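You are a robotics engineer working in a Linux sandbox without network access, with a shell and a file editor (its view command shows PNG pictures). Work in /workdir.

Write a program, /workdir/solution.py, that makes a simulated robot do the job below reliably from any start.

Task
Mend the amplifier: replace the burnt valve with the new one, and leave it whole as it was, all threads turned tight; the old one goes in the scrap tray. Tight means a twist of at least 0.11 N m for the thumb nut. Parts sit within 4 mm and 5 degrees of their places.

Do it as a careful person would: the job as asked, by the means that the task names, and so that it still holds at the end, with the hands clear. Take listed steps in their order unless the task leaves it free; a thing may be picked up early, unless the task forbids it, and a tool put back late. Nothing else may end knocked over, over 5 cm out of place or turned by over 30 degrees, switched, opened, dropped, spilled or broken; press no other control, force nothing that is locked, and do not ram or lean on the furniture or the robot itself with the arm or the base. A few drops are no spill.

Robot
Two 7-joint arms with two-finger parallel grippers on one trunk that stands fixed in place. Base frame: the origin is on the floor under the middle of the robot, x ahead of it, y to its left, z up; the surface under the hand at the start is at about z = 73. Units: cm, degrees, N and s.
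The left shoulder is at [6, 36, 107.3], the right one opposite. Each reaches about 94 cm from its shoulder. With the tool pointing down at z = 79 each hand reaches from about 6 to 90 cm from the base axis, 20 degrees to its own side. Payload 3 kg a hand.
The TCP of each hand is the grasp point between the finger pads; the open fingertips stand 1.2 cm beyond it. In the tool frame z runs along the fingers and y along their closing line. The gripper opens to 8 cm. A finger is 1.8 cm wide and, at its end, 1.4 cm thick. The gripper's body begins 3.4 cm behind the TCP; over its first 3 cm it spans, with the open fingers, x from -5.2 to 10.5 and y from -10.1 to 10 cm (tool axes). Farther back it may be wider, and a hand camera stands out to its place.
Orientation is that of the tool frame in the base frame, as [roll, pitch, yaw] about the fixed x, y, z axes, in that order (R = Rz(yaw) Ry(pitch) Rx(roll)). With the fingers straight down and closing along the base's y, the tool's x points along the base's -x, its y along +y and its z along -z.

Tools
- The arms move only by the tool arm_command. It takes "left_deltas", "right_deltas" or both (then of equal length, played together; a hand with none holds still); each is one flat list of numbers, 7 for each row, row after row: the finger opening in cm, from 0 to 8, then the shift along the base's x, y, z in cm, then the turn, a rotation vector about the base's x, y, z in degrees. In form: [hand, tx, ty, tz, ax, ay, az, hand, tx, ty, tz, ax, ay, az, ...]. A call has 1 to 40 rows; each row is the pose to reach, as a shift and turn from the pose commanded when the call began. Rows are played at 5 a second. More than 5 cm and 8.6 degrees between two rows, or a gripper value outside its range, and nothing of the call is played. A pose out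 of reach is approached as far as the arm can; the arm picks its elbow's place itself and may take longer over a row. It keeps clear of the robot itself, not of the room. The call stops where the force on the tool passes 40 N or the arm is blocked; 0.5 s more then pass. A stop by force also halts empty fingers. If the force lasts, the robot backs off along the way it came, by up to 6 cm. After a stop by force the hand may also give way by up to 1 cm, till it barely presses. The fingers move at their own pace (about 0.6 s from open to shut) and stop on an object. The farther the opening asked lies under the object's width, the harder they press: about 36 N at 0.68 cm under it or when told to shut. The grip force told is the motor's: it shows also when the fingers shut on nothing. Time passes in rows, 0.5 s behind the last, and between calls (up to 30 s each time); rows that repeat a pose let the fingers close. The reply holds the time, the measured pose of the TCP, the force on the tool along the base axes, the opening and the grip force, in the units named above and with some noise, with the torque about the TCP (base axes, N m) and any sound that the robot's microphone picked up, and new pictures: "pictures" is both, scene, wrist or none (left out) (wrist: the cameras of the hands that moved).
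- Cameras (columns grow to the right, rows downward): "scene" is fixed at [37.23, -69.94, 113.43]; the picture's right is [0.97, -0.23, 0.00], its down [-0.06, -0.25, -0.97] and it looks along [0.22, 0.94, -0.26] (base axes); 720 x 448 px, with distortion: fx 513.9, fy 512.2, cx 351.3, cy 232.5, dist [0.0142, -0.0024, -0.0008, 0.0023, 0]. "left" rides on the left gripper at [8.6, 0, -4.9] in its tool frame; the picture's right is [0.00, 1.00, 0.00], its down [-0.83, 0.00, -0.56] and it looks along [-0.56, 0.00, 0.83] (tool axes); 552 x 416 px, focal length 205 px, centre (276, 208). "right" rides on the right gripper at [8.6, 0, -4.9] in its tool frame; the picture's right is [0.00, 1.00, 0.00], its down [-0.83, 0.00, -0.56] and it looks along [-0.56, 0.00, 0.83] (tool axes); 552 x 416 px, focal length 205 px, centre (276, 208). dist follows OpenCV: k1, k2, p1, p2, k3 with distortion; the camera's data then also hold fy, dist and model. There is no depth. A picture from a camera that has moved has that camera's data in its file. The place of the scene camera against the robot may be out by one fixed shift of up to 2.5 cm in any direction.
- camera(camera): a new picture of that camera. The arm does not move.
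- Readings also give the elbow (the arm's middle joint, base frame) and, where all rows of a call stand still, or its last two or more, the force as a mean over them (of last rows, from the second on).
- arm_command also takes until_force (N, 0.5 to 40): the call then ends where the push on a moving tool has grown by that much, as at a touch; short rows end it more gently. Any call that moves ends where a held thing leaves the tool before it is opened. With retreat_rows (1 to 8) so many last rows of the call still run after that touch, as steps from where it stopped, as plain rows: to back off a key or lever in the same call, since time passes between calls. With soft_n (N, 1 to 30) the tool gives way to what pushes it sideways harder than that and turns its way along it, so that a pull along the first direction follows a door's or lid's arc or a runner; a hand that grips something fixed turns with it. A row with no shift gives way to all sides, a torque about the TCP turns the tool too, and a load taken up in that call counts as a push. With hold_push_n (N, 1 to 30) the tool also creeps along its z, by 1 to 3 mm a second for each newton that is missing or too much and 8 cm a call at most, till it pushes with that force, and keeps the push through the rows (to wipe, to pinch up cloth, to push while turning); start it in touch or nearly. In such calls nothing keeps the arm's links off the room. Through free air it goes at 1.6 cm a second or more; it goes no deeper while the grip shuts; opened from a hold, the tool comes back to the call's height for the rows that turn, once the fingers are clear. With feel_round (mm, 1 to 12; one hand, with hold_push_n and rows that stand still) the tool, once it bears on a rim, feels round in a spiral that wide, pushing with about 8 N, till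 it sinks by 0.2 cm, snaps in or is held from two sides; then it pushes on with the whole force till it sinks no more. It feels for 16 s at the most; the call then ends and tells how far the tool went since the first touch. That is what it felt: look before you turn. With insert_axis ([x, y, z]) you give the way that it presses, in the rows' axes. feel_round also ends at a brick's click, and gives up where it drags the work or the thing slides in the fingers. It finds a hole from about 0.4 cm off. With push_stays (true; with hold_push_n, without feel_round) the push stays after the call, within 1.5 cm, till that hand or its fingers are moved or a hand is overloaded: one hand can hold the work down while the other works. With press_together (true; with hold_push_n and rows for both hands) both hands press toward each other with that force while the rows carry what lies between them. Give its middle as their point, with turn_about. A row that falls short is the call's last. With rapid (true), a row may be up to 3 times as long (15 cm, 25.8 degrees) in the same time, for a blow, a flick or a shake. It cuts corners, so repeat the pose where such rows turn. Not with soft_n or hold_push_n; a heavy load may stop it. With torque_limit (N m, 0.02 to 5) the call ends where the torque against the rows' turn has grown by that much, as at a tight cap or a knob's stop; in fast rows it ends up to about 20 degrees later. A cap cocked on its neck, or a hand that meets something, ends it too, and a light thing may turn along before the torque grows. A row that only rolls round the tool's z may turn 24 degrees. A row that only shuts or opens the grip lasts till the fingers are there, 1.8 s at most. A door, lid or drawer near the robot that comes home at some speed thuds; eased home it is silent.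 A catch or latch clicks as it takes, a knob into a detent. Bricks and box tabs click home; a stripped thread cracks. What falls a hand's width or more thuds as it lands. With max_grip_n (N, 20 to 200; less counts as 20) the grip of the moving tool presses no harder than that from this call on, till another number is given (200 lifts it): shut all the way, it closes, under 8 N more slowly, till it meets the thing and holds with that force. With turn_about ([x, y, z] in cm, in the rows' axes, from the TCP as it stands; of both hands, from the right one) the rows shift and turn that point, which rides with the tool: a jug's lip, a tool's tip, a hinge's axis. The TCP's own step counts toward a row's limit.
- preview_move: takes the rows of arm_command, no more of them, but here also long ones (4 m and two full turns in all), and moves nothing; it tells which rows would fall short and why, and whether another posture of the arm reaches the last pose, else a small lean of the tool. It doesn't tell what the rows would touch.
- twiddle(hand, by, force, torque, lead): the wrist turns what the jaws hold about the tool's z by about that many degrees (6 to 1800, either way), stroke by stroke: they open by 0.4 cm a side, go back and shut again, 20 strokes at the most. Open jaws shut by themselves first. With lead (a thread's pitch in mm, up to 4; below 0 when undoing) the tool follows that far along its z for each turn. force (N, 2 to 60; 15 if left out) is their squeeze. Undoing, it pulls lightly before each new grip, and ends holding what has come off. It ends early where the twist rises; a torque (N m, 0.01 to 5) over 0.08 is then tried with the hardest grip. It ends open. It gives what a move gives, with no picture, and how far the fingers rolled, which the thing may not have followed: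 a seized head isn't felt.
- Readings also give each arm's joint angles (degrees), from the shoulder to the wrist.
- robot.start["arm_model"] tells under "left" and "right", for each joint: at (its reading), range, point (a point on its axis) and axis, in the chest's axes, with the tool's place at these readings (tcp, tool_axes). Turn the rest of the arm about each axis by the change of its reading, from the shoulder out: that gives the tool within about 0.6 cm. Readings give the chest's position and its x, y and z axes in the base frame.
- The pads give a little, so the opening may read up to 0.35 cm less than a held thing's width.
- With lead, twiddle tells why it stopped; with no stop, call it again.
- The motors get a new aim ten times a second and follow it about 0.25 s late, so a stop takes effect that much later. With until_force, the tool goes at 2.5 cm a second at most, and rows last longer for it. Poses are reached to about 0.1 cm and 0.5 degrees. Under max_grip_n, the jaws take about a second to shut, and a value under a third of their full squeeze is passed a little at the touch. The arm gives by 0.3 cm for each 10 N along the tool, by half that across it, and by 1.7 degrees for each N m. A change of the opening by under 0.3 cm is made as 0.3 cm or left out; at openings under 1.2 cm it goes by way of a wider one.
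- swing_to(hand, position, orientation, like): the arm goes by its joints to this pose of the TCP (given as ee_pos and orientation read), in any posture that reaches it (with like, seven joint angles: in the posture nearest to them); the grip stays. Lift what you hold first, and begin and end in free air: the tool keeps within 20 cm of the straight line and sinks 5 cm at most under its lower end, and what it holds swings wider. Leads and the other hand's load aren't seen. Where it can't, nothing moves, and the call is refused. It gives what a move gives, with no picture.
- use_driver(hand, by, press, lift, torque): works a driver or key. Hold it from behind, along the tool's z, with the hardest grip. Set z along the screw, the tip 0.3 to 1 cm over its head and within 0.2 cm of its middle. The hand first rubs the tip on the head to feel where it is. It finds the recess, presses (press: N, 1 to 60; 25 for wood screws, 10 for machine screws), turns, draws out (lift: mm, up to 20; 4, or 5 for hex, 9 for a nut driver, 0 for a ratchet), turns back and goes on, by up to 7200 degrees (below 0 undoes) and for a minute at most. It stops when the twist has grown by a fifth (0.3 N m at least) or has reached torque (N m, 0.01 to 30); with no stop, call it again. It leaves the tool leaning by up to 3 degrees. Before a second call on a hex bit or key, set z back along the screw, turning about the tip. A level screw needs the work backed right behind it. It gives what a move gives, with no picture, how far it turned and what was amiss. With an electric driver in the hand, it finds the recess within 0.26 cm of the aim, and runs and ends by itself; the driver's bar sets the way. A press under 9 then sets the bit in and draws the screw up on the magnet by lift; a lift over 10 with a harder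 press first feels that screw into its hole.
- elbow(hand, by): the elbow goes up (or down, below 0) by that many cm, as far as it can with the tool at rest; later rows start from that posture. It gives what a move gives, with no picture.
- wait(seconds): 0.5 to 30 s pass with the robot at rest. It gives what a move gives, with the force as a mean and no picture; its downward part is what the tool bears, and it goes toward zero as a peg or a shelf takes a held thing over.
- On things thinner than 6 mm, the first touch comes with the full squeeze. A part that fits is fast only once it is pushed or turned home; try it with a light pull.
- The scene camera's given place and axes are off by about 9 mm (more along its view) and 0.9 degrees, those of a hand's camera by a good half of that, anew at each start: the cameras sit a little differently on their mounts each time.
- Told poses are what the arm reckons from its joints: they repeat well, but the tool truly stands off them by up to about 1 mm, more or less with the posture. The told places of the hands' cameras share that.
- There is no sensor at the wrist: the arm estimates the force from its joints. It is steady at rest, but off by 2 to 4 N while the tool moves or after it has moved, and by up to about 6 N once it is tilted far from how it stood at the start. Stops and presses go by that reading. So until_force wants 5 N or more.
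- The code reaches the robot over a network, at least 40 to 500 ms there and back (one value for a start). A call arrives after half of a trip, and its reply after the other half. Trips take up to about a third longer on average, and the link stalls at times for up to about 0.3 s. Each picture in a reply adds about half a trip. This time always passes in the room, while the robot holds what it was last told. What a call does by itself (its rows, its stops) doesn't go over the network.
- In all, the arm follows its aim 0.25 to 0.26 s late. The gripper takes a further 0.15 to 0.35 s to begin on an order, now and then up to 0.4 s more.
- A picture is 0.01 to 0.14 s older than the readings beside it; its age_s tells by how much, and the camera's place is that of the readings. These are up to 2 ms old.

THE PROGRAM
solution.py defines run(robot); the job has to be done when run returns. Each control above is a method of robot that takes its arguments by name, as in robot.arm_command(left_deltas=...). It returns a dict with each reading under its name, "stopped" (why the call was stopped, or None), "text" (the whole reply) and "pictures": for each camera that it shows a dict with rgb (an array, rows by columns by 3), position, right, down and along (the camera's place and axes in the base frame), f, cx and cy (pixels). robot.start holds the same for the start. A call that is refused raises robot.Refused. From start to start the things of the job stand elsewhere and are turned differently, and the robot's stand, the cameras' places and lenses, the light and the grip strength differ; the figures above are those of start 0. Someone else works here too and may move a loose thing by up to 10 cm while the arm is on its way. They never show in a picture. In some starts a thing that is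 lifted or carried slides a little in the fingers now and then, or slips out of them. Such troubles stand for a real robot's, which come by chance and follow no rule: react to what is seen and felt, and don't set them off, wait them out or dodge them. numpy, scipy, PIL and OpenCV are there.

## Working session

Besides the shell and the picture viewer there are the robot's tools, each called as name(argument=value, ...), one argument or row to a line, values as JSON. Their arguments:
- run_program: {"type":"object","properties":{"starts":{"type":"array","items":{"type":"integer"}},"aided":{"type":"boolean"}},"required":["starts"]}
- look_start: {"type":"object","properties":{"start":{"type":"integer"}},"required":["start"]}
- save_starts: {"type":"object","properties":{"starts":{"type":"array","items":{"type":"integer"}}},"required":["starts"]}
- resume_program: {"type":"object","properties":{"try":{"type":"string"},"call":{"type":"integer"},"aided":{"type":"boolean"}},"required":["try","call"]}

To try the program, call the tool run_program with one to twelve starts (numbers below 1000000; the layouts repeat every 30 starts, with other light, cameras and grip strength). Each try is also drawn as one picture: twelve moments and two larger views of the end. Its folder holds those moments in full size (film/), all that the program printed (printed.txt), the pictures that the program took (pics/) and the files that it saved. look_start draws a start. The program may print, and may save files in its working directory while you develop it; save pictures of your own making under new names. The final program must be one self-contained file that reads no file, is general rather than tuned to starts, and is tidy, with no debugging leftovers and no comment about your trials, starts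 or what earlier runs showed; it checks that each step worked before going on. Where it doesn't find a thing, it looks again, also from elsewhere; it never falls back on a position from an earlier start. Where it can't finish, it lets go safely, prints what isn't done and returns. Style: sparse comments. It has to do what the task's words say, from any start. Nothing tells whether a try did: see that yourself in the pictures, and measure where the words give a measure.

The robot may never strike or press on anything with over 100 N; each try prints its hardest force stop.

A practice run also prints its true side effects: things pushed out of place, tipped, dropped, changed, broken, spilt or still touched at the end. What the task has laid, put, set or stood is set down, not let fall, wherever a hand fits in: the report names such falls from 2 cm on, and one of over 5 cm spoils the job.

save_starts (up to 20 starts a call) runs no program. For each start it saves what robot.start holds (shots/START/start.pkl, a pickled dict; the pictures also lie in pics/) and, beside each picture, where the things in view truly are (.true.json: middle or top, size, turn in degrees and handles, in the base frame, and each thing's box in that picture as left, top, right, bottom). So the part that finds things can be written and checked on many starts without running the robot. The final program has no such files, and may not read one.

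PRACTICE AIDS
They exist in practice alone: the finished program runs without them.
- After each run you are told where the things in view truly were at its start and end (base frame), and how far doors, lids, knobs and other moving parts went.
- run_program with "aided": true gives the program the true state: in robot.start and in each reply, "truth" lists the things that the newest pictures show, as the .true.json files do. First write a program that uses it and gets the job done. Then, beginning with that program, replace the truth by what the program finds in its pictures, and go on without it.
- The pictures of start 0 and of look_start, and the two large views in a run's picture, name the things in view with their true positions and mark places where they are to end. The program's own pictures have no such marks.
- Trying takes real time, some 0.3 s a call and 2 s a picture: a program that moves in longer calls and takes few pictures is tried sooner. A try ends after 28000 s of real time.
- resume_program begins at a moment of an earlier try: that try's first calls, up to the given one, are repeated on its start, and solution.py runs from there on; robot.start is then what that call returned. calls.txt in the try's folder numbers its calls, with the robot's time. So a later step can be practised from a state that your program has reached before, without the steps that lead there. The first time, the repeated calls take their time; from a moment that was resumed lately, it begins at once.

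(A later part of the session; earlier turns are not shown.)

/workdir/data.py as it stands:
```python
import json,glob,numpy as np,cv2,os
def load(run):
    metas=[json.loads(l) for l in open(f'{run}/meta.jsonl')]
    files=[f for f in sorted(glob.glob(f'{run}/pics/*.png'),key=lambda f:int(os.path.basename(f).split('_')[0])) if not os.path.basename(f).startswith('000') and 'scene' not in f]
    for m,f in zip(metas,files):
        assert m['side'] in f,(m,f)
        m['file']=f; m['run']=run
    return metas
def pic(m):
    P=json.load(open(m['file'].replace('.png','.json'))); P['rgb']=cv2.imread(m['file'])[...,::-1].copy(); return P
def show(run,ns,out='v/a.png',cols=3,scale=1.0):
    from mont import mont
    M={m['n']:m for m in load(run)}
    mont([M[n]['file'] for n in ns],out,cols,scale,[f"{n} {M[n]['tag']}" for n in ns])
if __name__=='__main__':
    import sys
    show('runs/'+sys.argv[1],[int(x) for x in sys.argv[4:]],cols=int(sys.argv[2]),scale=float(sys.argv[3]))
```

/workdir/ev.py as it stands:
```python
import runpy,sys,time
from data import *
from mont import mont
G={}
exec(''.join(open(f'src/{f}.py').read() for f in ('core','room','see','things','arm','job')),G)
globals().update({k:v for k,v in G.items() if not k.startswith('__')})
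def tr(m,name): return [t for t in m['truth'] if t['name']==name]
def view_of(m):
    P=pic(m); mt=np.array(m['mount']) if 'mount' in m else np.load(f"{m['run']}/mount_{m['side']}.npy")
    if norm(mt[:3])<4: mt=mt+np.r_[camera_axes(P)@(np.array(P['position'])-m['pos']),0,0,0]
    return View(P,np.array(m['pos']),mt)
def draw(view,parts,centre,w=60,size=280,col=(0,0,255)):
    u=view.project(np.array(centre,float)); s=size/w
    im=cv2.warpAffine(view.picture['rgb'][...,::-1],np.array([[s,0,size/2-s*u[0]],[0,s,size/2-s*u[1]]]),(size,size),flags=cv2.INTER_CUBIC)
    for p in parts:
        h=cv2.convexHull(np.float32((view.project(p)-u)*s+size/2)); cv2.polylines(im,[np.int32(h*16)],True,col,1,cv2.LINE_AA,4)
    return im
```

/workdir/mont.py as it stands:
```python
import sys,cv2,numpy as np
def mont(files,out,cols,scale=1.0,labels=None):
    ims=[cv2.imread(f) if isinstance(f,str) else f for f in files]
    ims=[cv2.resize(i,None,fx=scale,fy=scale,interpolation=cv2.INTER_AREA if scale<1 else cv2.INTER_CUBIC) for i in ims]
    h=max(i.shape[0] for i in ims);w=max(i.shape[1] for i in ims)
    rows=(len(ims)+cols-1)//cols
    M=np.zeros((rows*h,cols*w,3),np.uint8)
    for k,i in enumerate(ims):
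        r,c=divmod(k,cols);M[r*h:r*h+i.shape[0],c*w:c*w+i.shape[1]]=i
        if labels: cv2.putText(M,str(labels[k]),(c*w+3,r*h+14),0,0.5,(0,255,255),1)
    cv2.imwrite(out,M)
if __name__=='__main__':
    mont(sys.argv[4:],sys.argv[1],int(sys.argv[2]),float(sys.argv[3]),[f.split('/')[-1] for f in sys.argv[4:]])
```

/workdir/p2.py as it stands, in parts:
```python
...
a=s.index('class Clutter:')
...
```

run_program(
  starts=[47,90,83,101],
  aided=true,
)

```text
start 47: the program ran to its end; ended at 1162 s after 639 calls; force stops 0; side effects: none; picture: runs/050_start47/film.png
truly, at the start (base frame, cm): valve cage middle [63.6, 14.0, 85.5], turned -90.0 degrees; valve middle [63.6, 15.2, 83.3], turned -90.0 degrees; valve middle [50.4, 18.6, 74.5], turned -149.0 degrees; thumb nut middle [60.8, 22.8, 89.5], turned -90.0 degrees; thumb nut middle [66.4, 22.8, 89.5], turned -90.0 degrees; thumb nut middle [60.8, 5.2, 89.5], turned -90.0 degrees; thumb nut middle [66.4, 5.2, 89.5], turned -90.0 degrees; burnt valve middle [63.6, 9.4, 83.3], turned -90.0 degrees; scrap top [73.3, -9.0, 73.4], turned -90.0 degrees; covered pickup middle [61.8, -22.3, 74.2], turned -94.0 degrees; open-coil pickup middle [61.8, -29.5, 74.2], turned -87.0 degrees; valve holder middle [60.3, -7.5, 73.9], turned -90.0 degrees; tailpiece middle [76.3, -23.0, 73.7], turned -93.0 degrees; scrap tray middle [73.3, -9.0, 74.6], turned -90.0 degrees; guitar bridge middle [75.8, -29.5, 73.6], turned -86.0 degrees
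truly, at the end (base frame, cm): valve cage middle [63.6, 14.0, 85.5], turned -90.0 degrees; valve middle [63.6, 15.2, 83.3], turned -90.0 degrees; valve middle [50.4, 18.6, 74.5], turned -149.0 degrees; thumb nut middle [60.8, 22.8, 89.5], turned -49.0 degrees; thumb nut middle [60.8, 5.2, 89.5], turned -90.0 degrees; thumb nut middle [66.9, -28.5, 73.6], turned 33.0 degrees; burnt valve middle [63.6, 9.4, 83.3], turned -90.0 degrees; scrap top [73.3, -9.0, 73.4], turned -90.0 degrees; saddle box middle [57.1, 60.0, 73.8], turned -94.0 degrees; open-coil pickup middle [61.7, -29.5, 74.2], turned -88.0 degrees; jack box middle [64.7, 59.8, 73.9], turned -87.0 degrees; guitar body middle [70.7, -58.0, 77.0], turned -90.0 degrees; pick tin middle [57.3, 69.5, 73.8], turned -85.0 degrees; covered pickup middle [61.8, -22.3, 74.2], turned -94.0 degrees
truly, parts that move: brown parts box right side turns from 90 (shut) to 0 (open) degrees: 0 at the start, 0 to 0 on the way, 0 at the end
127 Setback: a thumb nut is still on its thread
221 Setback: the thumb nut slipped out of the fingers
256 Setback: the fingers met something on their way in
288 Setback: the fingers met something on their way in
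329 Setback: the thumb nut lay where no hand could grasp it
372 Setback: the thumb nut slipped out of the fingers
404 Setback: the fingers met something on their way in
436 Setback: the fingers met something on their way in
477 Setback: the thumb nut lay where no hand could grasp it
522 Setback: the thumb nut slipped out of the fingers
557 Setback: the thumb nut lay where no hand could grasp it
650 Setback: the thumb nut is no longer where it was seen
688 Setback: the thumb nut is no longer where it was seen
730 Setback: the thumb nut lay where no hand could grasp it
827 Setback: the thumb nut slipped out of the fingers
867 Setback: the thumb nut slipped out of the fingers
909 Setback: the thumb nut slipped out of the fingers
932 Setback: the thumb nut is no longer where it was seen
956 Setback: the thumb nut is no longer where it was seen

start 90: the program ran to its end; ended at 1271 s after 716 calls; force stops 1, the hardest at 40 N; side effects: none; picture: runs/050_start90/film.png
truly, at the start (base frame, cm): valve cage middle [58.6, 9.0, 85.5], turned -90.0 degrees; valve middle [58.6, 10.2, 83.3], turned -90.0 degrees; valve middle [45.6, -5.2, 74.5], turned 46.0 degrees; thumb nut middle [55.8, 17.8, 89.5], turned -90.0 degrees; thumb nut middle [61.4, 17.8, 89.5], turned -90.0 degrees; thumb nut middle [55.8, 0.2, 89.5], turned -90.0 degrees; thumb nut middle [61.4, 0.2, 89.5], turned -90.0 degrees; burnt valve middle [58.6, 4.4, 83.3], turned -90.0 degrees; scrap top [68.3, -14.0, 73.4], turned -90.0 degrees; covered pickup middle [56.8, -27.3, 74.2], turned -94.0 degrees; open-coil pickup middle [56.8, -34.5, 74.2], turned -87.0 degrees; valve holder middle [55.3, -12.5, 73.9], turned -90.0 degrees; valve amp middle [61.1, 9.0, 81.4], turned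 -90.0 degrees; scrap tray middle [68.3, -14.0, 74.6], turned -90.0 degrees; tailpiece middle [71.3, -28.0, 73.7], turned -93.0 degrees; guitar bridge middle [70.8, -34.5, 73.6], turned -86.0 degrees
truly, at the end (base frame, cm): valve cage middle [58.6, 9.0, 85.5], turned -90.0 degrees; valve middle [58.6, 10.2, 83.3], turned -90.0 degrees; valve middle [45.6, -5.2, 74.5], turned 46.0 degrees; thumb nut middle [55.8, 17.8, 89.5], turned 148.0 degrees; thumb nut middle [61.4, 17.8, 89.5], turned -90.0 degrees; thumb nut middle [55.8, 0.2, 89.5], turned -90.0 degrees; thumb nut middle [60.9, -4.5, 73.6], turned -70.0 degrees; burnt valve middle [58.6, 4.4, 83.3], turned -90.0 degrees; scrap top [68.3, -14.0, 73.4], turned -90.0 degrees; open-coil pickup middle [56.8, -34.5, 74.2], turned -87.0 degrees; covered pickup middle [56.8, -27.3, 74.2], turned -94.0 degrees; guitar body middle [65.7, -63.0, 77.0], turned -90.0 degrees; guitar bridge middle [70.8, -34.5, 73.6], turned -86.0 degrees
truly, parts that move: brown parts box right lid wing turns from 90 (shut) to 0 (open) degrees: 0 at the start, 0 to 0 on the way, 0 at the end; brown parts box right back ear turns from 90 (shut) to 0 (open) degrees: 0 at the start, 0 to 0 on the way, 0 at the end; brown parts box right side turns from 90 (shut) to 0 (open) degrees: 0 at the start, 0 to 0 on the way, 0 at the end
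135 Setback: the thumb nut slipped out of the fingers
176 Setback: the fingers met something on their way in
218 Setback: the fingers met something on their way in
259 Setback: the thumb nut lay where no hand could grasp it
298 Setback: the fingers met something on their way in
336 Setback: the fingers met something on their way in
383 Setback: the thumb nut lay where no hand could grasp it
432 Setback: the thumb nut slipped out of the fingers
457 Setback: what looked like a thumb nut is not one, or has moved
548 Setback: the thumb nut is not to be found
577 Setback: what looked like a thumb nut is not one, or has moved
686 Setback: what looked like a thumb nut is not one, or has moved
782 Setback: the thumb nut is not to be found
876 Setback: the thumb nut slipped out of the fingers
975 Setback: the thumb nut slipped out of the fingers
1115 Setback: the thumb nut slipped out of the fingers

start 83: the program ran to its end; ended at 3659 s after 2254 calls; force stops 0; side effects: none; picture: runs/050_start83/film.png
truly, at the start (base frame, cm): valve cage middle [63.6, -1.0, 85.5], turned -90.0 degrees; valve middle [63.6, 0.2, 83.3], turned -90.0 degrees; valve middle [51.2, 9.5, 74.6], turned 114.0 degrees; thumb nut middle [60.8, 7.8, 89.5], turned -90.0 degrees; thumb nut middle [66.4, 7.8, 89.5], turned -90.0 degrees; thumb nut middle [60.8, -9.8, 89.5], turned -90.0 degrees; thumb nut middle [66.4, -9.8, 89.5], turned -90.0 degrees; burnt valve middle [63.6, -5.6, 83.3], turned -90.0 degrees; scrap top [73.3, -24.0, 73.4], turned -90.0 degrees; valve amp middle [66.2, -1.0, 81.4], turned -90.0 degrees; leaflet middle [90.1, 3.8, 86.3], turned -86.0 degrees; valve holder middle [60.3, -22.5, 73.9], turned -90.0 degrees
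truly, at the end (base frame, cm): valve cage middle [63.6, -1.0, 85.5], turned -90.0 degrees; valve middle [63.6, 0.2, 83.3], turned -90.0 degrees; valve middle [51.2, 9.5, 74.6], turned 114.0 degrees; thumb nut middle [62.9, 14.9, 73.6], turned -78.0 degrees; thumb nut middle [66.4, 7.8, 89.5], turned -90.0 degrees; thumb nut middle [60.8, -9.8, 89.5], turned -90.0 degrees; thumb nut middle [64.4, -23.6, 73.6], turned -80.0 degrees; burnt valve middle [63.6, -5.6, 83.3], turned -90.0 degrees; scrap top [73.3, -24.0, 73.4], turned -90.0 degrees; saddle box middle [57.1, 45.0, 73.8], turned -94.0 degrees; pick tin middle [57.3, 54.5, 73.8], turned -85.0 degrees; open-coil pickup middle [61.8, -44.5, 74.2], turned -87.0 degrees; covered pickup middle [61.8, -37.3, 74.2], turned -94.0 degrees; jack box middle [64.7, 44.8, 73.9], turned -87.0 degrees; brown parts box right side middle [49.9, 63.9, 73.1], turned to 0.0 degrees (shut 90.0, open 0.0); pin box middle [64.9, 54.2, 73.8], turned -96.0 degrees
truly, parts that move: brown parts box right side turns from 90 (shut) to 0 (open) degrees: 0 at the start, 0 to 0 on the way, 0 at the end; brown parts box right back ear turns from 90 (shut) to 0 (open) degrees: 0 at the start, 0 to 0 on the way, 0 at the end; brown parts box right lid wing turns from 90 (shut) to 0 (open) degrees: 0 at the start, 0 to 0 on the way, 0 at the end; brown parts box lid turns from 90 (shut) to 0 (open) degrees: -0 at the start, -0 to -0 on the way, -0 at the end; brown parts box lid flap turns from 90 (shut) to 0 (open) degrees: 0 at the start, 0 to 0 on the way, 0 at the end
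132 Setback: the thumb nut slipped out of the fingers
157 Setback: what looked like a thumb nut is not one, or has moved
241 Setback: the thumb nut is not to be found
290 Setback: the fingers met something on their way in
325 Setback: the fingers met something on their way in
348 Setback: what looked like a thumb nut is not one, or has moved
454 Setback: what looked like a thumb nut is not one, or has moved
558 Setback: what looked like a thumb nut is not one, or has moved
650 Setback: the thumb nut is not to be found
672 Setback: what looked like a thumb nut is not one, or has moved
767 Setback: the thumb nut is not to be found
789 Setback: what looked like a thumb nut is not one, or has moved
887 Setback: the thumb nut is not to be found
984 Setback: the thumb nut slipped out of the fingers
1090 Setback: the thumb nut is not to be found
1185 Setback: the thumb nut is not to be found
1285 Setback: the thumb nut is not to be found
1408 Setback: what looked like a thumb nut is not one, or has moved
1512 Setback: the thumb nut is not to be found
1634 Setback: what looked like a thumb nut is not one, or has moved
1740 Setback: the thumb nut is not to be found
1847 Setback: the thumb nut is not to be found
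1960 Setback: the thumb nut is not to be found
2063 Setback: the thumb nut is not to be found
2193 Setback: what looked like a thumb nut is not one, or has moved
2324 Setback: the thumb nut is not to be found
2431 Setback: the thumb nut is not to be found
2561 Setback: what looked like a thumb nut is not one, or has moved
2669 Setback: the thumb nut is not to be found
2779 Setback: the thumb nut is not to be found
2906 Setback: what looked like a thumb nut is not one, or has moved
3013 Setback: the thumb nut is not to be found
3139 Setback: what looked like a thumb nut is not one, or has moved
3279 Setback: what looked like a thumb nut is not one, or has moved
3401 Setback: the thumb nut is not to be found
3511 Setback: the thumb nut is not to be found
3644 Setback: what looked like a thumb nut is not one, or has moved

start 101: the program ran to its end; ended at 953 s after 471 calls; force stops 0; side effects: none; picture: runs/050_start101/film.png
truly, at the start (base frame, cm): valve cage middle [58.6, 9.0, 85.5], turned -90.0 degrees; valve middle [58.6, 10.2, 83.3], turned -90.0 degrees; valve middle [45.5, -11.3, 74.5], turned -154.0 degrees; thumb nut middle [55.8, 17.8, 89.5], turned -90.0 degrees; thumb nut middle [61.4, 17.8, 89.5], turned -90.0 degrees; thumb nut middle [55.8, 0.2, 89.5], turned -90.0 degrees; thumb nut middle [61.4, 0.2, 89.5], turned -90.0 degrees; burnt valve middle [58.6, 4.4, 83.3], turned -90.0 degrees; scrap top [68.3, -14.0, 73.4], turned -90.0 degrees; covered pickup middle [56.8, -27.3, 74.2], turned -94.0 degrees; valve holder middle [55.3, -12.5, 73.9], turned -90.0 degrees; open-coil pickup middle [56.8, -34.5, 74.2], turned -87.0 degrees; scrap tray middle [68.3, -14.0, 74.6], turned -90.0 degrees; tailpiece middle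 [71.3, -28.0, 73.7], turned -93.0 degrees
truly, at the end (base frame, cm): valve cage middle [58.6, 9.0, 85.5], turned -90.0 degrees; valve middle [58.6, 10.2, 83.3], turned -90.0 degrees; valve middle [45.5, -11.3, 74.5], turned -154.0 degrees; thumb nut middle [55.8, 17.8, 89.5], turned -96.0 degrees; thumb nut middle [61.4, 17.8, 89.5], turned -90.0 degrees; thumb nut middle [55.8, 0.2, 89.5], turned -90.0 degrees; thumb nut middle [61.4, 0.2, 89.5], turned -122.0 degrees; burnt valve middle [58.6, 4.4, 83.3], turned -90.0 degrees; scrap top [68.8, -14.1, 73.4], turned -92.0 degrees; saddle box middle [52.1, 55.0, 73.8], turned -94.0 degrees; open-coil pickup middle [56.8, -34.5, 74.2], turned -87.0 degrees; jack box middle [59.7, 54.8, 73.9], turned -87.0 degrees; pick tin middle [52.3, 64.5, 73.8], turned -85.0 degrees; covered pickup middle [56.8, -27.3, 74.2], turned -94.0 degrees; guitar body middle [65.7, -63.0, 77.0], turned -90.0 degrees; pin box middle [59.9, 64.2, 73.8], turned -96.0 degrees
truly, parts that move: brown parts box right side turns from 90 (shut) to 0 (open) degrees: 0 at the start, 0 to 0 on the way, 0 at the end
134 Setback: the thumb nut slipped out of the fingers
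183 Setback: the thumb nut slipped out of the fingers
224 Setback: the thumb nut is no longer where it was seen
264 Setback: the thumb nut is no longer where it was seen
314 Setback: the thumb nut lay where no hand could grasp it
361 Setback: the thumb nut slipped out of the fingers
403 Setback: the fingers met something on their way in
703 Setback: the thumb nut slipped out of the fingers
755 Setback: the thumb nut slipped out of the fingers
797 Setback: the thumb nut slipped out of the fingers
```

```bash
cd /workdir; awk '$1>100 && $1<790' runs/050_start47/log.txt | grep -v "POSTURE\|check_amp\|swing\|again ?" | cut -c1-175
```

```text
   124 c53   grip right thumb nut 1.86 40.2 [66.42, 5.24, 90.84] handy
   124 c53   ARMED thumb nut 37.2
   126 c54    stop right [66.38, 5.23, 91.49] touch
   127 c55 PRINT Setback: a thumb nut is still on its thread
   136 c62    preview every row is in reach 
   136 c63   #18 berth [52.6, -8.4] 90.0
   215 c83   grip right thumb nut 1.83 40.0 [66.39, 5.24, 90.84] handy
   215 c83   ARMED thumb nut 22.2
   221 c87    ['heard: thud']
   221 c87   DROPPED thumb nut [64.7, -8.5, 78.7] local [1.1, -22.5, 78.7]
   221 c87 PRINT Setback: the thumb nut slipped out of the fingers
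   233 c93   #21 find right ANY_NUT [64.75, -8.78, 73.8] yaw 0.0 share 0.91 | err [0.15, -0.08] z 73.6 yaw -18.0 tilt 0
   233 c93 STEP 3 thumb nut
   237 c97   #23 find right ANY_NUT [64.8, -8.71, 73.8] yaw 0.0 share 0.90 | err [0.2, -0.01] z 73.6 yaw -18.0 tilt 0
   246 c104   #25 inspect 0 NUT [64.6, -8.66, 73.88] yaw 0.0 share 0.52 | err [0.0, 0.04] z 73.6 yaw -18.0 tilt 0
   252 c109   #26 again NUT [64.62, -8.63, 73.88] yaw 0.0 share 0.93 | err [0.02, 0.07] z 73.6 yaw -18.0 tilt 0
   253 c111   #27 again NUT [64.63, -8.61, 73.88] yaw 0.0 share 0.88 | err [0.03, 0.09] z 73.6 yaw -18.0 tilt 0
   256 c112    stop right [64.68, -8.66, 76.02] touch
   256 c112 PRINT Setback: the fingers met something on their way in
   269 c120   #29 find right ANY_NUT [64.87, -8.68, 73.8] yaw 0.0 share 0.98 | err [0.27, 0.02] z 73.6 yaw -18.0 tilt 0
   277 c127   #31 inspect 0 NUT [64.62, -8.68, 73.88] yaw 0.0 share 0.64 | err [0.02, 0.02] z 73.6 yaw -18.0 tilt 0
   283 c132   #32 again NUT [64.6, -8.63, 73.88] yaw 0.0 share 0.91 | err [0.0, 0.07] z 73.6 yaw -18.0 tilt 0
   284 c134   #33 again NUT [64.6, -8.62, 73.88] yaw 0.0 share 0.97 | err [0.0, 0.08] z 73.6 yaw -18.0 tilt 0
   288 c136    stop right [64.61, -8.58, 76.02] touch
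   288 c136 PRINT Setback: the fingers met something on their way in
   301 c144   #35 find right ANY_NUT [64.75, -8.8, 73.8] yaw 0.0 share 1.00 | err [0.15, -0.1] z 73.6 yaw -18.0 tilt 0
   310 c151   #37 inspect 0 NUT [64.6, -8.65, 73.88] yaw 0.0 share 0.68 | err [0.0, 0.05] z 73.6 yaw -18.0 tilt 0
   325 c155    stop right [64.64, -8.59, 75.54] touch
   329 c157   dragged thumb nut [66.61, -12.06, 75.54] [66.6, -12.12, 73.88]
   329 c157 PRINT Setback: the thumb nut lay where no hand could grasp it
   342 c165   #39 find right ANY_NUT [65.95, -11.52, 73.8] yaw 0.0 share 1.00 | err [-0.15, -0.02] z 73.6 yaw -19.0 tilt 0
   353 c172   #41 inspect 0 NUT [66.2, -11.47, 73.88] yaw 0.0 share 0.70 | err [0.1, 0.03] z 73.6 yaw -19.0 tilt 0
   360 c177   #42 again NUT [66.22, -11.43, 73.88] yaw 0.0 share 0.87 | err [0.12, 0.07] z 73.6 yaw -19.0 tilt 0
   361 c179   #43 again NUT [66.22, -11.43, 73.88] yaw 0.0 share 0.85 | err [0.12, 0.07] z 73.6 yaw -19.0 tilt 0
   366 c182   grip right thumb nut 1.86 39.8 [66.17, -11.44, 74.23] handy
   366 c182   ARMED thumb nut 19.1
   372 c186    ['heard: thud']
   372 c186   DROPPED thumb nut [64.6, -8.5, 92.7] local [1.0, -22.5, 92.7]
   372 c186 PRINT Setback: the thumb nut slipped out of the fingers
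   384 c194   #45 find right ANY_NUT [64.71, -8.74, 73.8] yaw 0.0 share 1.00 | err [0.21, -0.14] z 73.6 yaw -19.0 tilt 0
   393 c201   #47 inspect 0 NUT [64.51, -8.59, 73.88] yaw 0.0 share 0.67 | err [0.01, 0.01] z 73.6 yaw -19.0 tilt 0
   399 c206   #48 again NUT [64.56, -8.58, 73.88] yaw 0.0 share 0.85 | err [0.06, 0.02] z 73.6 yaw -19.0 tilt 0
   400 c208   #49 again NUT [64.57, -8.57, 73.88] yaw 0.0 share 0.95 | err [0.07, 0.03] z 73.6 yaw -19.0 tilt 0
   404 c210    stop right [64.57, -8.51, 76.06] touch
   404 c210 PRINT Setback: the fingers met something on their way in
   417 c218   #51 find right ANY_NUT [64.71, -8.74, 73.8] yaw 0.0 share 1.00 | err [0.21, -0.14] z 73.6 yaw -19.0 tilt 0
   425 c225   #53 inspect 0 NUT [64.56, -8.59, 73.88] yaw 0.0 share 0.68 | err [0.06, 0.01] z 73.6 yaw -19.0 tilt 0
   432 c230   #54 again NUT [64.53, -8.57, 73.88] yaw 0.0 share 0.91 | err [0.03, 0.03] z 73.6 yaw -19.0 tilt 0
   433 c232   #55 again NUT [64.54, -8.57, 73.88] yaw 0.0 share 0.96 | err [0.04, 0.03] z 73.6 yaw -19.0 tilt 0
   436 c234    stop right [64.57, -8.58, 76.05] touch
   436 c234 PRINT Setback: the fingers met something on their way in
   450 c242   #57 find right ANY_NUT [64.71, -8.78, 73.8] yaw 0.0 share 1.00 | err [0.21, -0.18] z 73.6 yaw -19.0 tilt 0
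   459 c249   #59 inspect 0 NUT [64.51, -8.58, 73.88] yaw 0.0 share 0.68 | err [0.01, 0.02] z 73.6 yaw -19.0 tilt 0
   473 c253    stop right [64.52, -8.63, 75.53] touch
   477 c255   dragged thumb nut [66.5, -11.99, 75.52] [66.51, -12.05, 73.88]
   477 c255 PRINT Setback: the thumb nut lay where no hand could grasp it
   490 c263   #61 find right ANY_NUT [66.34, -11.84, 73.8] yaw 0.0 share 1.00 | err [-0.06, -0.04] z 73.6 yaw -19.0 tilt 0
   501 c270   #63 inspect 0 NUT [66.49, -11.84, 73.88] yaw 0.0 share 0.70 | err [0.09, -0.04] z 73.6 yaw -19.0 tilt 0
   507 c275   #64 again NUT [66.5, -11.79, 73.88] yaw 0.0 share 0.83 | err [0.1, 0.01] z 73.6 yaw -19.0 tilt 0
   509 c277   #65 again NUT [66.49, -11.78, 73.88] yaw 0.0 share 0.90 | err [0.09, 0.02] z 73.6 yaw -19.0 tilt 0
   514 c280   grip right thumb nut 1.86 40.2 [66.54, -11.76, 74.25] handy
   514 c280   ARMED thumb nut 31.1
   522 c285    ['heard: thud']
   522 c285   DROPPED thumb nut [66.4, 5.1, 92.7] local [2.8, -9.0, 92.7]
   522 c285 PRINT Setback: the thumb nut slipped out of the fingers
   539 c296   #68 find left ANY_NUT [81.52, 16.74, 73.8] yaw 0.0 share 0.97 | err [15.12, -6.06] z 89.5 yaw -90.0 tilt 0
   544 c300   #70 inspect 2 ? [79.66, 17.01, 76.35] yaw 183.5 share 0.51 | err [13.26, -5.79] z 89.5 yaw -90.0 tilt 0
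   557 c303    no touch [79.7, 17.05, 78.04]
   557 c303   dragged thumb nut [79.7, 17.05, 78.04] [81.52, 16.74, 73.8]
   557 c303 PRINT Setback: the thumb nut lay where no hand could grasp it
   628 c335   #80 find right ANY_NUT [66.29, -28.44, 73.8] yaw 0.0 share 1.00 | err [-0.31, 0.26] z 73.8 yaw 33.0 tilt 173
   639 c342   #82 inspect 1 ? [66.64, -28.59, 73.42] yaw 0.0 share 0.56 | err [0.04, 0.11] z 73.8 yaw 33.0 tilt 173
   644 c347   #83 berth [52.6, -8.4] 0.0
   650 c352   #85 again none
   650 c352 PRINT Setback: the thumb nut is no longer where it was seen
   665 c360   #87 find right ANY_NUT [66.35, -28.67, 73.8] yaw 0.0 share 1.00 | err [-0.25, 0.03] z 73.8 yaw 33.0 tilt 173
   675 c367   #89 inspect 1 ? [66.65, -28.57, 73.42] yaw 0.0 share 0.55 | err [0.05, 0.13] z 73.8 yaw 33.0 tilt 173
   680 c375   #90 berth [52.6, -5.4] 45.0
   688 c380   #92 again none
   688 c380 PRINT Setback: the thumb nut is no longer where it was seen
   703 c388   #94 find right ANY_NUT [66.27, -28.5, 73.8] yaw 0.0 share 1.00 | err [-0.33, 0.2] z 73.8 yaw 33.0 tilt 173
   713 c395   #96 inspect 1 ? [66.67, -28.6, 73.42] yaw 0.0 share 0.54 | err [0.07, 0.1] z 73.8 yaw 33.0 tilt 173
   726 c399    stop right [66.74, -28.62, 75.68] touch
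   730 c401   dragged thumb nut [70.11, -26.67, 75.51] [70.13, -26.6, 73.42]
   730 c401 PRINT Setback: the thumb nut lay where no hand could grasp it
   730 c401 STEP 4 thumb nut
   736 c406   #97 berth [47.0, 36.5] 0.0
```

```bash
cd /workdir && awk '$1>100 && $1<790' runs/050_start90/log.txt | grep -v "POSTURE\|check_amp\|swing\|again ?" | cut -c1-175; echo; awk '$1>100 && $1<440' runs/050_start101/log.txt | grep -v "POSTURE\|check_amp\|swing\|again ?" | cut -c1-175
```

```text
   130 c53   grip right thumb nut 1.9 36.8 [61.37, 0.31, 90.8] handy
   130 c53   ARMED thumb nut 11.7
   135 c56    ['heard: thud']
   135 c56   DROPPED thumb nut [59.6, -13.4, 92.4] local [1.0, -22.5, 92.4]
   135 c56 PRINT Setback: the thumb nut slipped out of the fingers
   144 c62   #18 find right ANY_NUT [59.7, -12.46, 73.8] yaw 0.0 share 0.94 | err [0.2, 0.24] z 73.8 yaw -76.0 tilt 53
   144 c62 STEP 3 thumb nut
   149 c66   #20 find right ANY_NUT [59.75, -12.44, 73.8] yaw 0.0 share 0.90 | err [0.25, 0.26] z 73.8 yaw -76.0 tilt 53
   159 c73   #22 inspect 2 ? [59.45, -12.54, 74.0] yaw 76.5 share 0.54 | err [-0.05, 0.16] z 73.8 yaw -76.0 tilt 53
   159 c74    preview every row is in reach 
   165 c80   #23 berth [44.6, -16.4] 45.0
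   176 c87    stop right [59.51, -12.59, 76.06] touch
   176 c87 PRINT Setback: the fingers met something on their way in
   190 c95   #27 find right ANY_NUT [59.7, -12.39, 73.8] yaw 0.0 share 0.98 | err [0.2, 0.31] z 73.8 yaw -76.0 tilt 53
   200 c102   #29 inspect 2 ? [59.45, -12.54, 74.0] yaw 76.5 share 0.57 | err [-0.05, 0.16] z 73.8 yaw -76.0 tilt 53
   206 c109   #30 berth [46.1, -19.4] 0.0
   218 c116    stop right [59.46, -12.53, 76.09] touch
   218 c116 PRINT Setback: the fingers met something on their way in
   232 c124   #34 find right ANY_NUT [59.7, -12.48, 73.8] yaw 0.0 share 0.96 | err [0.2, 0.22] z 73.8 yaw -76.0 tilt 53
   242 c131   #36 inspect 2 ? [59.45, -12.48, 74.0] yaw 76.0 share 0.57 | err [-0.05, 0.22] z 73.8 yaw -76.0 tilt 53
   255 c135    stop right [59.46, -12.55, 76.41] touch
   259 c137   dragged thumb nut [61.45, -15.99, 76.09] [61.45, -15.95, 74.0]
   259 c137 PRINT Setback: the thumb nut lay where no hand could grasp it
   277 c149   #40 find right ANY_NUT [59.62, -13.43, 73.8] yaw 0.0 share 0.88 | err [0.22, 0.07] z 73.6 yaw -70.0 tilt 0
   287 c156   #42 inspect 0 NUT [59.42, -13.43, 73.88] yaw 0.0 share 0.51 | err [0.02, 0.07] z 73.6 yaw -70.0 tilt 0
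   293 c161   #43 again NUT [59.42, -13.42, 73.88] yaw 0.0 share 0.93 | err [0.02, 0.08] z 73.6 yaw -70.0 tilt 0
   294 c163   #44 again NUT [59.45, -13.36, 73.88] yaw 0.0 share 0.89 | err [0.05, 0.14] z 73.6 yaw -70.0 tilt 0
   298 c165    stop right [59.45, -13.44, 76.07] touch
   298 c165 PRINT Setback: the fingers met something on their way in
   316 c177   #48 find right ANY_NUT [59.62, -13.42, 73.8] yaw 0.0 share 0.86 | err [0.22, 0.08] z 73.6 yaw -70.0 tilt 0
   326 c184   #50 inspect 0 NUT [59.47, -13.42, 73.88] yaw 0.0 share 0.50 | err [0.07, 0.08] z 73.6 yaw -70.0 tilt 0
   332 c189   #51 again NUT [59.41, -13.39, 73.88] yaw 0.0 share 0.96 | err [0.01, 0.11] z 73.6 yaw -70.0 tilt 0
   334 c191   #52 again NUT [59.45, -13.42, 73.88] yaw 0.0 share 0.96 | err [0.05, 0.08] z 73.6 yaw -70.0 tilt 0
   336 c192    stop right [59.43, -13.47, 76.07] touch
   336 c192 PRINT Setback: the fingers met something on their way in
   354 c204   #56 find right ANY_NUT [59.66, -13.15, 73.8] yaw 0.0 share 0.97 | err [0.26, 0.35] z 73.6 yaw -70.0 tilt 0
   364 c211   #58 inspect 0 NUT [59.46, -13.4, 73.88] yaw 0.0 share 0.57 | err [0.06, 0.1] z 73.6 yaw -70.0 tilt 0
   379 c215    stop right [59.47, -13.36, 75.57] touch
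   383 c217   dragged thumb nut [61.42, -16.76, 75.55] [61.46, -16.87, 73.88]
   383 c217 PRINT Setback: the thumb nut lay where no hand could grasp it
   391 c220    stop right [61.39, -16.8, 75.62] the force on the tool passed its limit at 40 N (the readings are from 
   398 c225   #60 find right ANY_NUT [61.37, -16.79, 73.8] yaw 0.0 share 0.91 | err [0.07, 0.01] z 73.6 yaw -70.0 tilt 0
   410 c232   #62 inspect 0 NUT [61.42, -16.74, 73.88] yaw 0.0 share 0.68 | err [0.12, 0.06] z 73.6 yaw -70.0 tilt 0
   416 c237   #63 again NUT [61.37, -16.74, 73.88] yaw 0.0 share 0.94 | err [0.07, 0.06] z 73.6 yaw -70.0 tilt 0
   418 c239   #64 again NUT [61.36, -16.72, 73.88] yaw 0.0 share 1.00 | err [0.06, 0.08] z 73.6 yaw -70.0 tilt 0
   424 c242   grip right thumb nut 1.89 36.9 [61.39, -16.75, 74.37] handy
   424 c242   ARMED thumb nut 27.2
   432 c247    ['heard: thud']
   432 c247   DROPPED thumb nut [61.0, -2.0, 92.9] local [2.5, -11.1, 92.9]
   432 c247 PRINT Setback: the thumb nut slipped out of the fingers
   443 c255   #66 find right ANY_NUT [60.92, -4.57, 73.8] yaw 0.0 share 1.00 | err [0.02, -0.07] z 73.6 yaw -70.0 tilt 0
   457 c262 PRINT Setback: what looked like a thumb nut is not one, or has moved
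   548 c323 PRINT Setback: the thumb nut is not to be found
   563 c331   #97 find right ANY_NUT [61.09, -4.39, 73.8] yaw 0.0 share 1.00 | err [0.19, 0.11] z 73.6 yaw -70.0 tilt 0
   577 c338 PRINT Setback: what looked like a thumb nut is not one, or has moved
   676 c403   #127 find right ANY_NUT [72.6, -19.75, 73.8] yaw 0.0 share 0.59 | err [11.7, -15.25] z 73.6 yaw -70.0 tilt 0
   686 c410 PRINT Setback: what looked like a thumb nut is not one, or has moved
   782 c474 PRINT Setback: the thumb nut is not to be found
   782 c474 STEP 4 thumb nut
   788 c479   #158 berth [42.0, 31.4] -45.0

   129 c55   grip right thumb nut 1.84 37.9 [61.48, 0.22, 90.82] handy
   129 c55   ARMED thumb nut 13.7
   134 c58    ['heard: thud']
   134 c58   DROPPED thumb nut [59.6, -13.4, 92.4] local [1.0, -22.5, 92.4]
   134 c58 PRINT Setback: the thumb nut slipped out of the fingers
   144 c64   #18 find right ANY_NUT [59.89, -14.82, 73.8] yaw 0.0 share 0.91 | err [0.49, -0.12] z 73.6 yaw -92.0 tilt 0
   144 c64 STEP 3 thumb nut
   149 c68   #20 find right ANY_NUT [59.94, -14.77, 73.8] yaw 0.0 share 0.90 | err [0.54, -0.07] z 73.6 yaw -92.0 tilt 0
   160 c75   #22 inspect 0 NUT [59.44, -14.72, 73.88] yaw 0.0 share 0.66 | err [0.04, -0.02] z 73.6 yaw -92.0 tilt 0
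   168 c80   #23 again NUT [59.46, -14.7, 73.88] yaw 0.0 share 0.82 | err [0.06, 0.0] z 73.6 yaw -92.0 tilt 0
   170 c82   #24 again NUT [59.46, -14.68, 73.88] yaw 0.0 share 0.73 | err [0.06, 0.02] z 73.6 yaw -92.0 tilt 0
   175 c85   grip right thumb nut 1.84 38.0 [59.43, -14.71, 74.38] handy
   175 c85   ARMED thumb nut 24.7
   183 c90    ['heard: thud']
   183 c90   DROPPED thumb nut [61.2, -2.1, 92.9] local [2.5, -11.2, 92.9]
   183 c90 PRINT Setback: the thumb nut slipped out of the fingers
   194 c98   #26 find right ANY_NUT [60.47, -6.54, 73.8] yaw 0.0 share 1.00 | err [-0.23, -0.24] z 73.6 yaw -90.0 tilt 0
   207 c106   #28 inspect 0 NUT [60.72, -6.34, 73.88] yaw 0.0 share 0.65 | err [0.02, -0.04] z 73.6 yaw -90.0 tilt 0
   214 c111   #29 berth [49.1, -19.4] 0.0
   222 c115   #30 again NUT [60.73, -6.37, 73.88] yaw 0.0 share 0.85 | err [0.03, -0.07] z 73.6 yaw -90.0 tilt 0
   224 c117   #31 again none
   224 c117 PRINT Setback: the thumb nut is no longer where it was seen
   238 c125   #33 find right ANY_NUT [60.49, -6.47, 73.8] yaw 0.0 share 1.00 | err [-0.21, -0.17] z 73.6 yaw -90.0 tilt 0
   251 c133   #35 inspect 0 NUT [60.74, -6.32, 73.88] yaw 0.0 share 0.64 | err [0.04, -0.02] z 73.6 yaw -90.0 tilt 0
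   258 c139   #36 berth [46.1, -19.4] 90.0
   264 c142   #37 again none
   264 c142 PRINT Setback: the thumb nut is no longer where it was seen
   278 c150   #39 find right ANY_NUT [60.5, -6.46, 73.8] yaw 0.0 share 1.00 | err [-0.2, -0.16] z 73.6 yaw -90.0 tilt 0
   291 c158   #41 inspect 0 NUT [60.75, -6.31, 73.88] yaw 0.0 share 0.62 | err [0.05, -0.01] z 73.6 yaw -90.0 tilt 0
   306 c162    stop right [60.74, -6.3, 75.57] touch
   314 c164   dragged thumb nut [60.82, -18.27, 75.53] [60.75, -18.31, 73.88]
   314 c164 PRINT Setback: the thumb nut lay where no hand could grasp it
   329 c172   #43 find right ANY_NUT [60.63, -18.36, 73.8] yaw 0.0 share 1.00 | err [-0.17, -0.16] z 73.6 yaw -90.0 tilt 0
   340 c179   #45 inspect 0 NUT [60.83, -18.21, 73.88] yaw 0.0 share 0.75 | err [0.03, -0.01] z 73.6 yaw -90.0 tilt 0
   347 c184   #46 again NUT [60.84, -18.23, 73.88] yaw 0.0 share 0.97 | err [0.04, -0.03] z 73.6 yaw -90.0 tilt 0
   348 c186   #47 again NUT [60.83, -18.24, 73.88] yaw 0.0 share 0.99 | err [0.03, -0.04] z 73.6 yaw -90.0 tilt 0
   353 c188   grip right thumb nut 1.84 38.0 [60.79, -18.28, 74.25] handy
   353 c188   ARMED thumb nut 27.9
   361 c193    ['heard: thud']
   361 c193   DROPPED thumb nut [60.8, -4.4, 92.7] local [2.2, -13.4, 92.7]
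   361 c193 PRINT Setback: the thumb nut slipped out of the fingers
   372 c201   #49 find right ANY_NUT [60.3, -7.6, 73.8] yaw 0.0 share 1.00 | err [-0.2, -0.1] z 73.6 yaw -91.0 tilt 0
   386 c209   #51 inspect 0 NUT [60.55, -7.55, 73.88] yaw 0.0 share 0.74 | err [0.05, -0.05] z 73.6 yaw -91.0 tilt 0
   392 c215   #52 berth [49.1, -20.9] -45.0
   399 c218   #53 again NUT [60.53, -7.56, 73.88] yaw 0.0 share 0.88 | err [0.03, -0.06] z 73.6 yaw -91.0 tilt 0
   400 c220   #54 again NUT [60.53, -7.53, 73.88] yaw 0.0 share 0.83 | err [0.03, -0.03] z 73.6 yaw -91.0 tilt 0
   403 c221    stop right [60.61, -7.58, 75.02] touch
   403 c221 PRINT Setback: the fingers met something on their way in
   417 c229   #56 find right ANY_NUT [60.3, -7.7, 73.8] yaw 0.0 share 1.00 | err [-0.2, -0.2] z 73.6 yaw -91.0 tilt 0
   432 c237   #58 inspect 0 NUT [60.55, -7.55, 73.88] yaw 0.0 share 0.76 | err [0.05, -0.05] z 73.6 yaw -91.0 tilt 0
   438 c242   #59 berth [49.1, -19.4] 0.0
```

```bash
cd /workdir && awk '$1>100 && $1<1650' runs/050_start83/log.txt | grep -v "POSTURE\|check_amp\|swing\|again ?" | cut -c1-175 | head -48; python3 - <<'E'
from ev import *
from mont import mont
M={s:{m['n']:m for m in load(f'runs/050_start{s}')} for s in (47,90,83,101)}
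L=[(90,66),(90,67),(90,68),(101,30),(101,31),(101,37),(47,68),(47,84),(47,85)]
mont([M[s][n]['file'] for s,n in L],'v/a.png',3,0.9,[f"{s} {n} {M[s][n]['tag']}" for s,n in L])
E
```

```text
   126 c53   grip right thumb nut 1.91 29.0 [66.4, -9.83, 90.8] handy
   126 c53   ARMED thumb nut 20.0
   132 c57    ['heard: thud']
   132 c57   DROPPED thumb nut [64.5, -23.5, 81.0] local [1.0, -22.5, 81.0]
   132 c57 PRINT Setback: the thumb nut slipped out of the fingers
   144 c65   #19 find right ANY_NUT [64.56, -23.6, 73.8] yaw 0.0 share 0.87 | err [0.16, -0.0] z 73.6 yaw -80.0 tilt 0
   144 c65 STEP 3 thumb nut
   149 c69   #21 find right ANY_NUT [64.64, -23.6, 73.8] yaw 0.0 share 0.86 | err [0.24, -0.0] z 73.6 yaw -80.0 tilt 0
   157 c76 PRINT Setback: what looked like a thumb nut is not one, or has moved
   241 c133 PRINT Setback: the thumb nut is not to be found
   271 c157   #58 find right ANY_NUT [64.66, -23.63, 73.8] yaw 0.0 share 0.87 | err [0.26, -0.03] z 73.6 yaw -80.0 tilt 0
   280 c164   #60 inspect 0 NUT [64.41, -23.63, 73.88] yaw 0.0 share 0.50 | err [0.01, -0.03] z 73.6 yaw -80.0 tilt 0
   280 c165    preview every row is in reach 
   286 c169   #61 again NUT [64.44, -23.63, 73.88] yaw 0.0 share 0.85 | err [0.04, -0.03] z 73.6 yaw -80.0 tilt 0
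   288 c171   #62 again NUT [64.46, -23.59, 73.88] yaw 0.0 share 0.84 | err [0.06, 0.01] z 73.6 yaw -80.0 tilt 0
   290 c172    stop right [64.54, -23.61, 76.01] touch
   290 c172 PRINT Setback: the fingers met something on their way in
   305 c184   #66 find right ANY_NUT [64.71, -23.66, 73.8] yaw 0.0 share 0.98 | err [0.31, -0.06] z 73.6 yaw -80.0 tilt 0
   314 c191   #68 inspect 0 NUT [64.46, -23.61, 73.88] yaw 0.0 share 0.56 | err [0.06, -0.01] z 73.6 yaw -80.0 tilt 0
   320 c196   #69 again NUT [64.41, -23.58, 73.88] yaw 0.0 share 0.90 | err [0.01, 0.02] z 73.6 yaw -80.0 tilt 0
   322 c198   #70 again NUT [64.44, -23.56, 73.88] yaw 0.0 share 0.98 | err [0.04, 0.04] z 73.6 yaw -80.0 tilt 0
   325 c200    stop right [64.46, -23.59, 76.01] touch
   325 c200 PRINT Setback: the fingers met something on their way in
   339 c208   #72 find right ANY_NUT [64.6, -23.62, 73.8] yaw 0.0 share 0.89 | err [0.2, -0.02] z 73.6 yaw -80.0 tilt 0
   348 c215 PRINT Setback: what looked like a thumb nut is not one, or has moved
   443 c278   #101 find right ANY_NUT [72.27, -27.88, 73.8] yaw 0.0 share 0.57 | err [7.87, -4.28] z 73.6 yaw -80.0 tilt 0
   454 c285 PRINT Setback: what looked like a thumb nut is not one, or has moved
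   548 c349   #131 find right ANY_NUT [73.37, -20.09, 73.8] yaw 0.0 share 0.57 | err [8.97, 3.51] z 73.6 yaw -80.0 tilt 0
   558 c356 PRINT Setback: what looked like a thumb nut is not one, or has moved
   650 c420 PRINT Setback: the thumb nut is not to be found
   663 c429   #164 find right ANY_NUT [64.56, -23.77, 73.8] yaw 0.0 share 0.88 | err [0.16, -0.17] z 73.6 yaw -80.0 tilt 0
   672 c436 PRINT Setback: what looked like a thumb nut is not one, or has moved
   767 c502 PRINT Setback: the thumb nut is not to be found
   780 c511   #198 find right ANY_NUT [64.64, -23.56, 73.8] yaw 0.0 share 0.88 | err [0.24, 0.04] z 73.6 yaw -80.0 tilt 0
   789 c518 PRINT Setback: what looked like a thumb nut is not one, or has moved
   887 c590 PRINT Setback: the thumb nut is not to be found
   887 c590 STEP 4 thumb nut
   893 c595   #233 berth [47.0, 21.3] -45.0
   980 c617   grip left thumb nut 1.84 29.1 [60.8, 7.7, 90.82] handy
   980 c617   ARMED thumb nut 6.2
   984 c620    ['heard: thud']
   984 c620   DROPPED thumb nut [63.4, 16.9, 92.4] local [-0.3, 18.0, 92.4]
   984 c620 PRINT Setback: the thumb nut slipped out of the fingers
  1090 c689 PRINT Setback: the thumb nut is not to be found
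  1185 c753 PRINT Setback: the thumb nut is not to be found
  1285 c815 PRINT Setback: the thumb nut is not to be found
  1398 c884   #346 find right ANY_NUT [72.21, -27.86, 73.8] yaw 0.0 share 0.56 | err [7.81, -4.26] z 73.6 yaw -80.0 tilt 0
  1408 c891 PRINT Setback: what looked like a thumb nut is not one, or has moved
```

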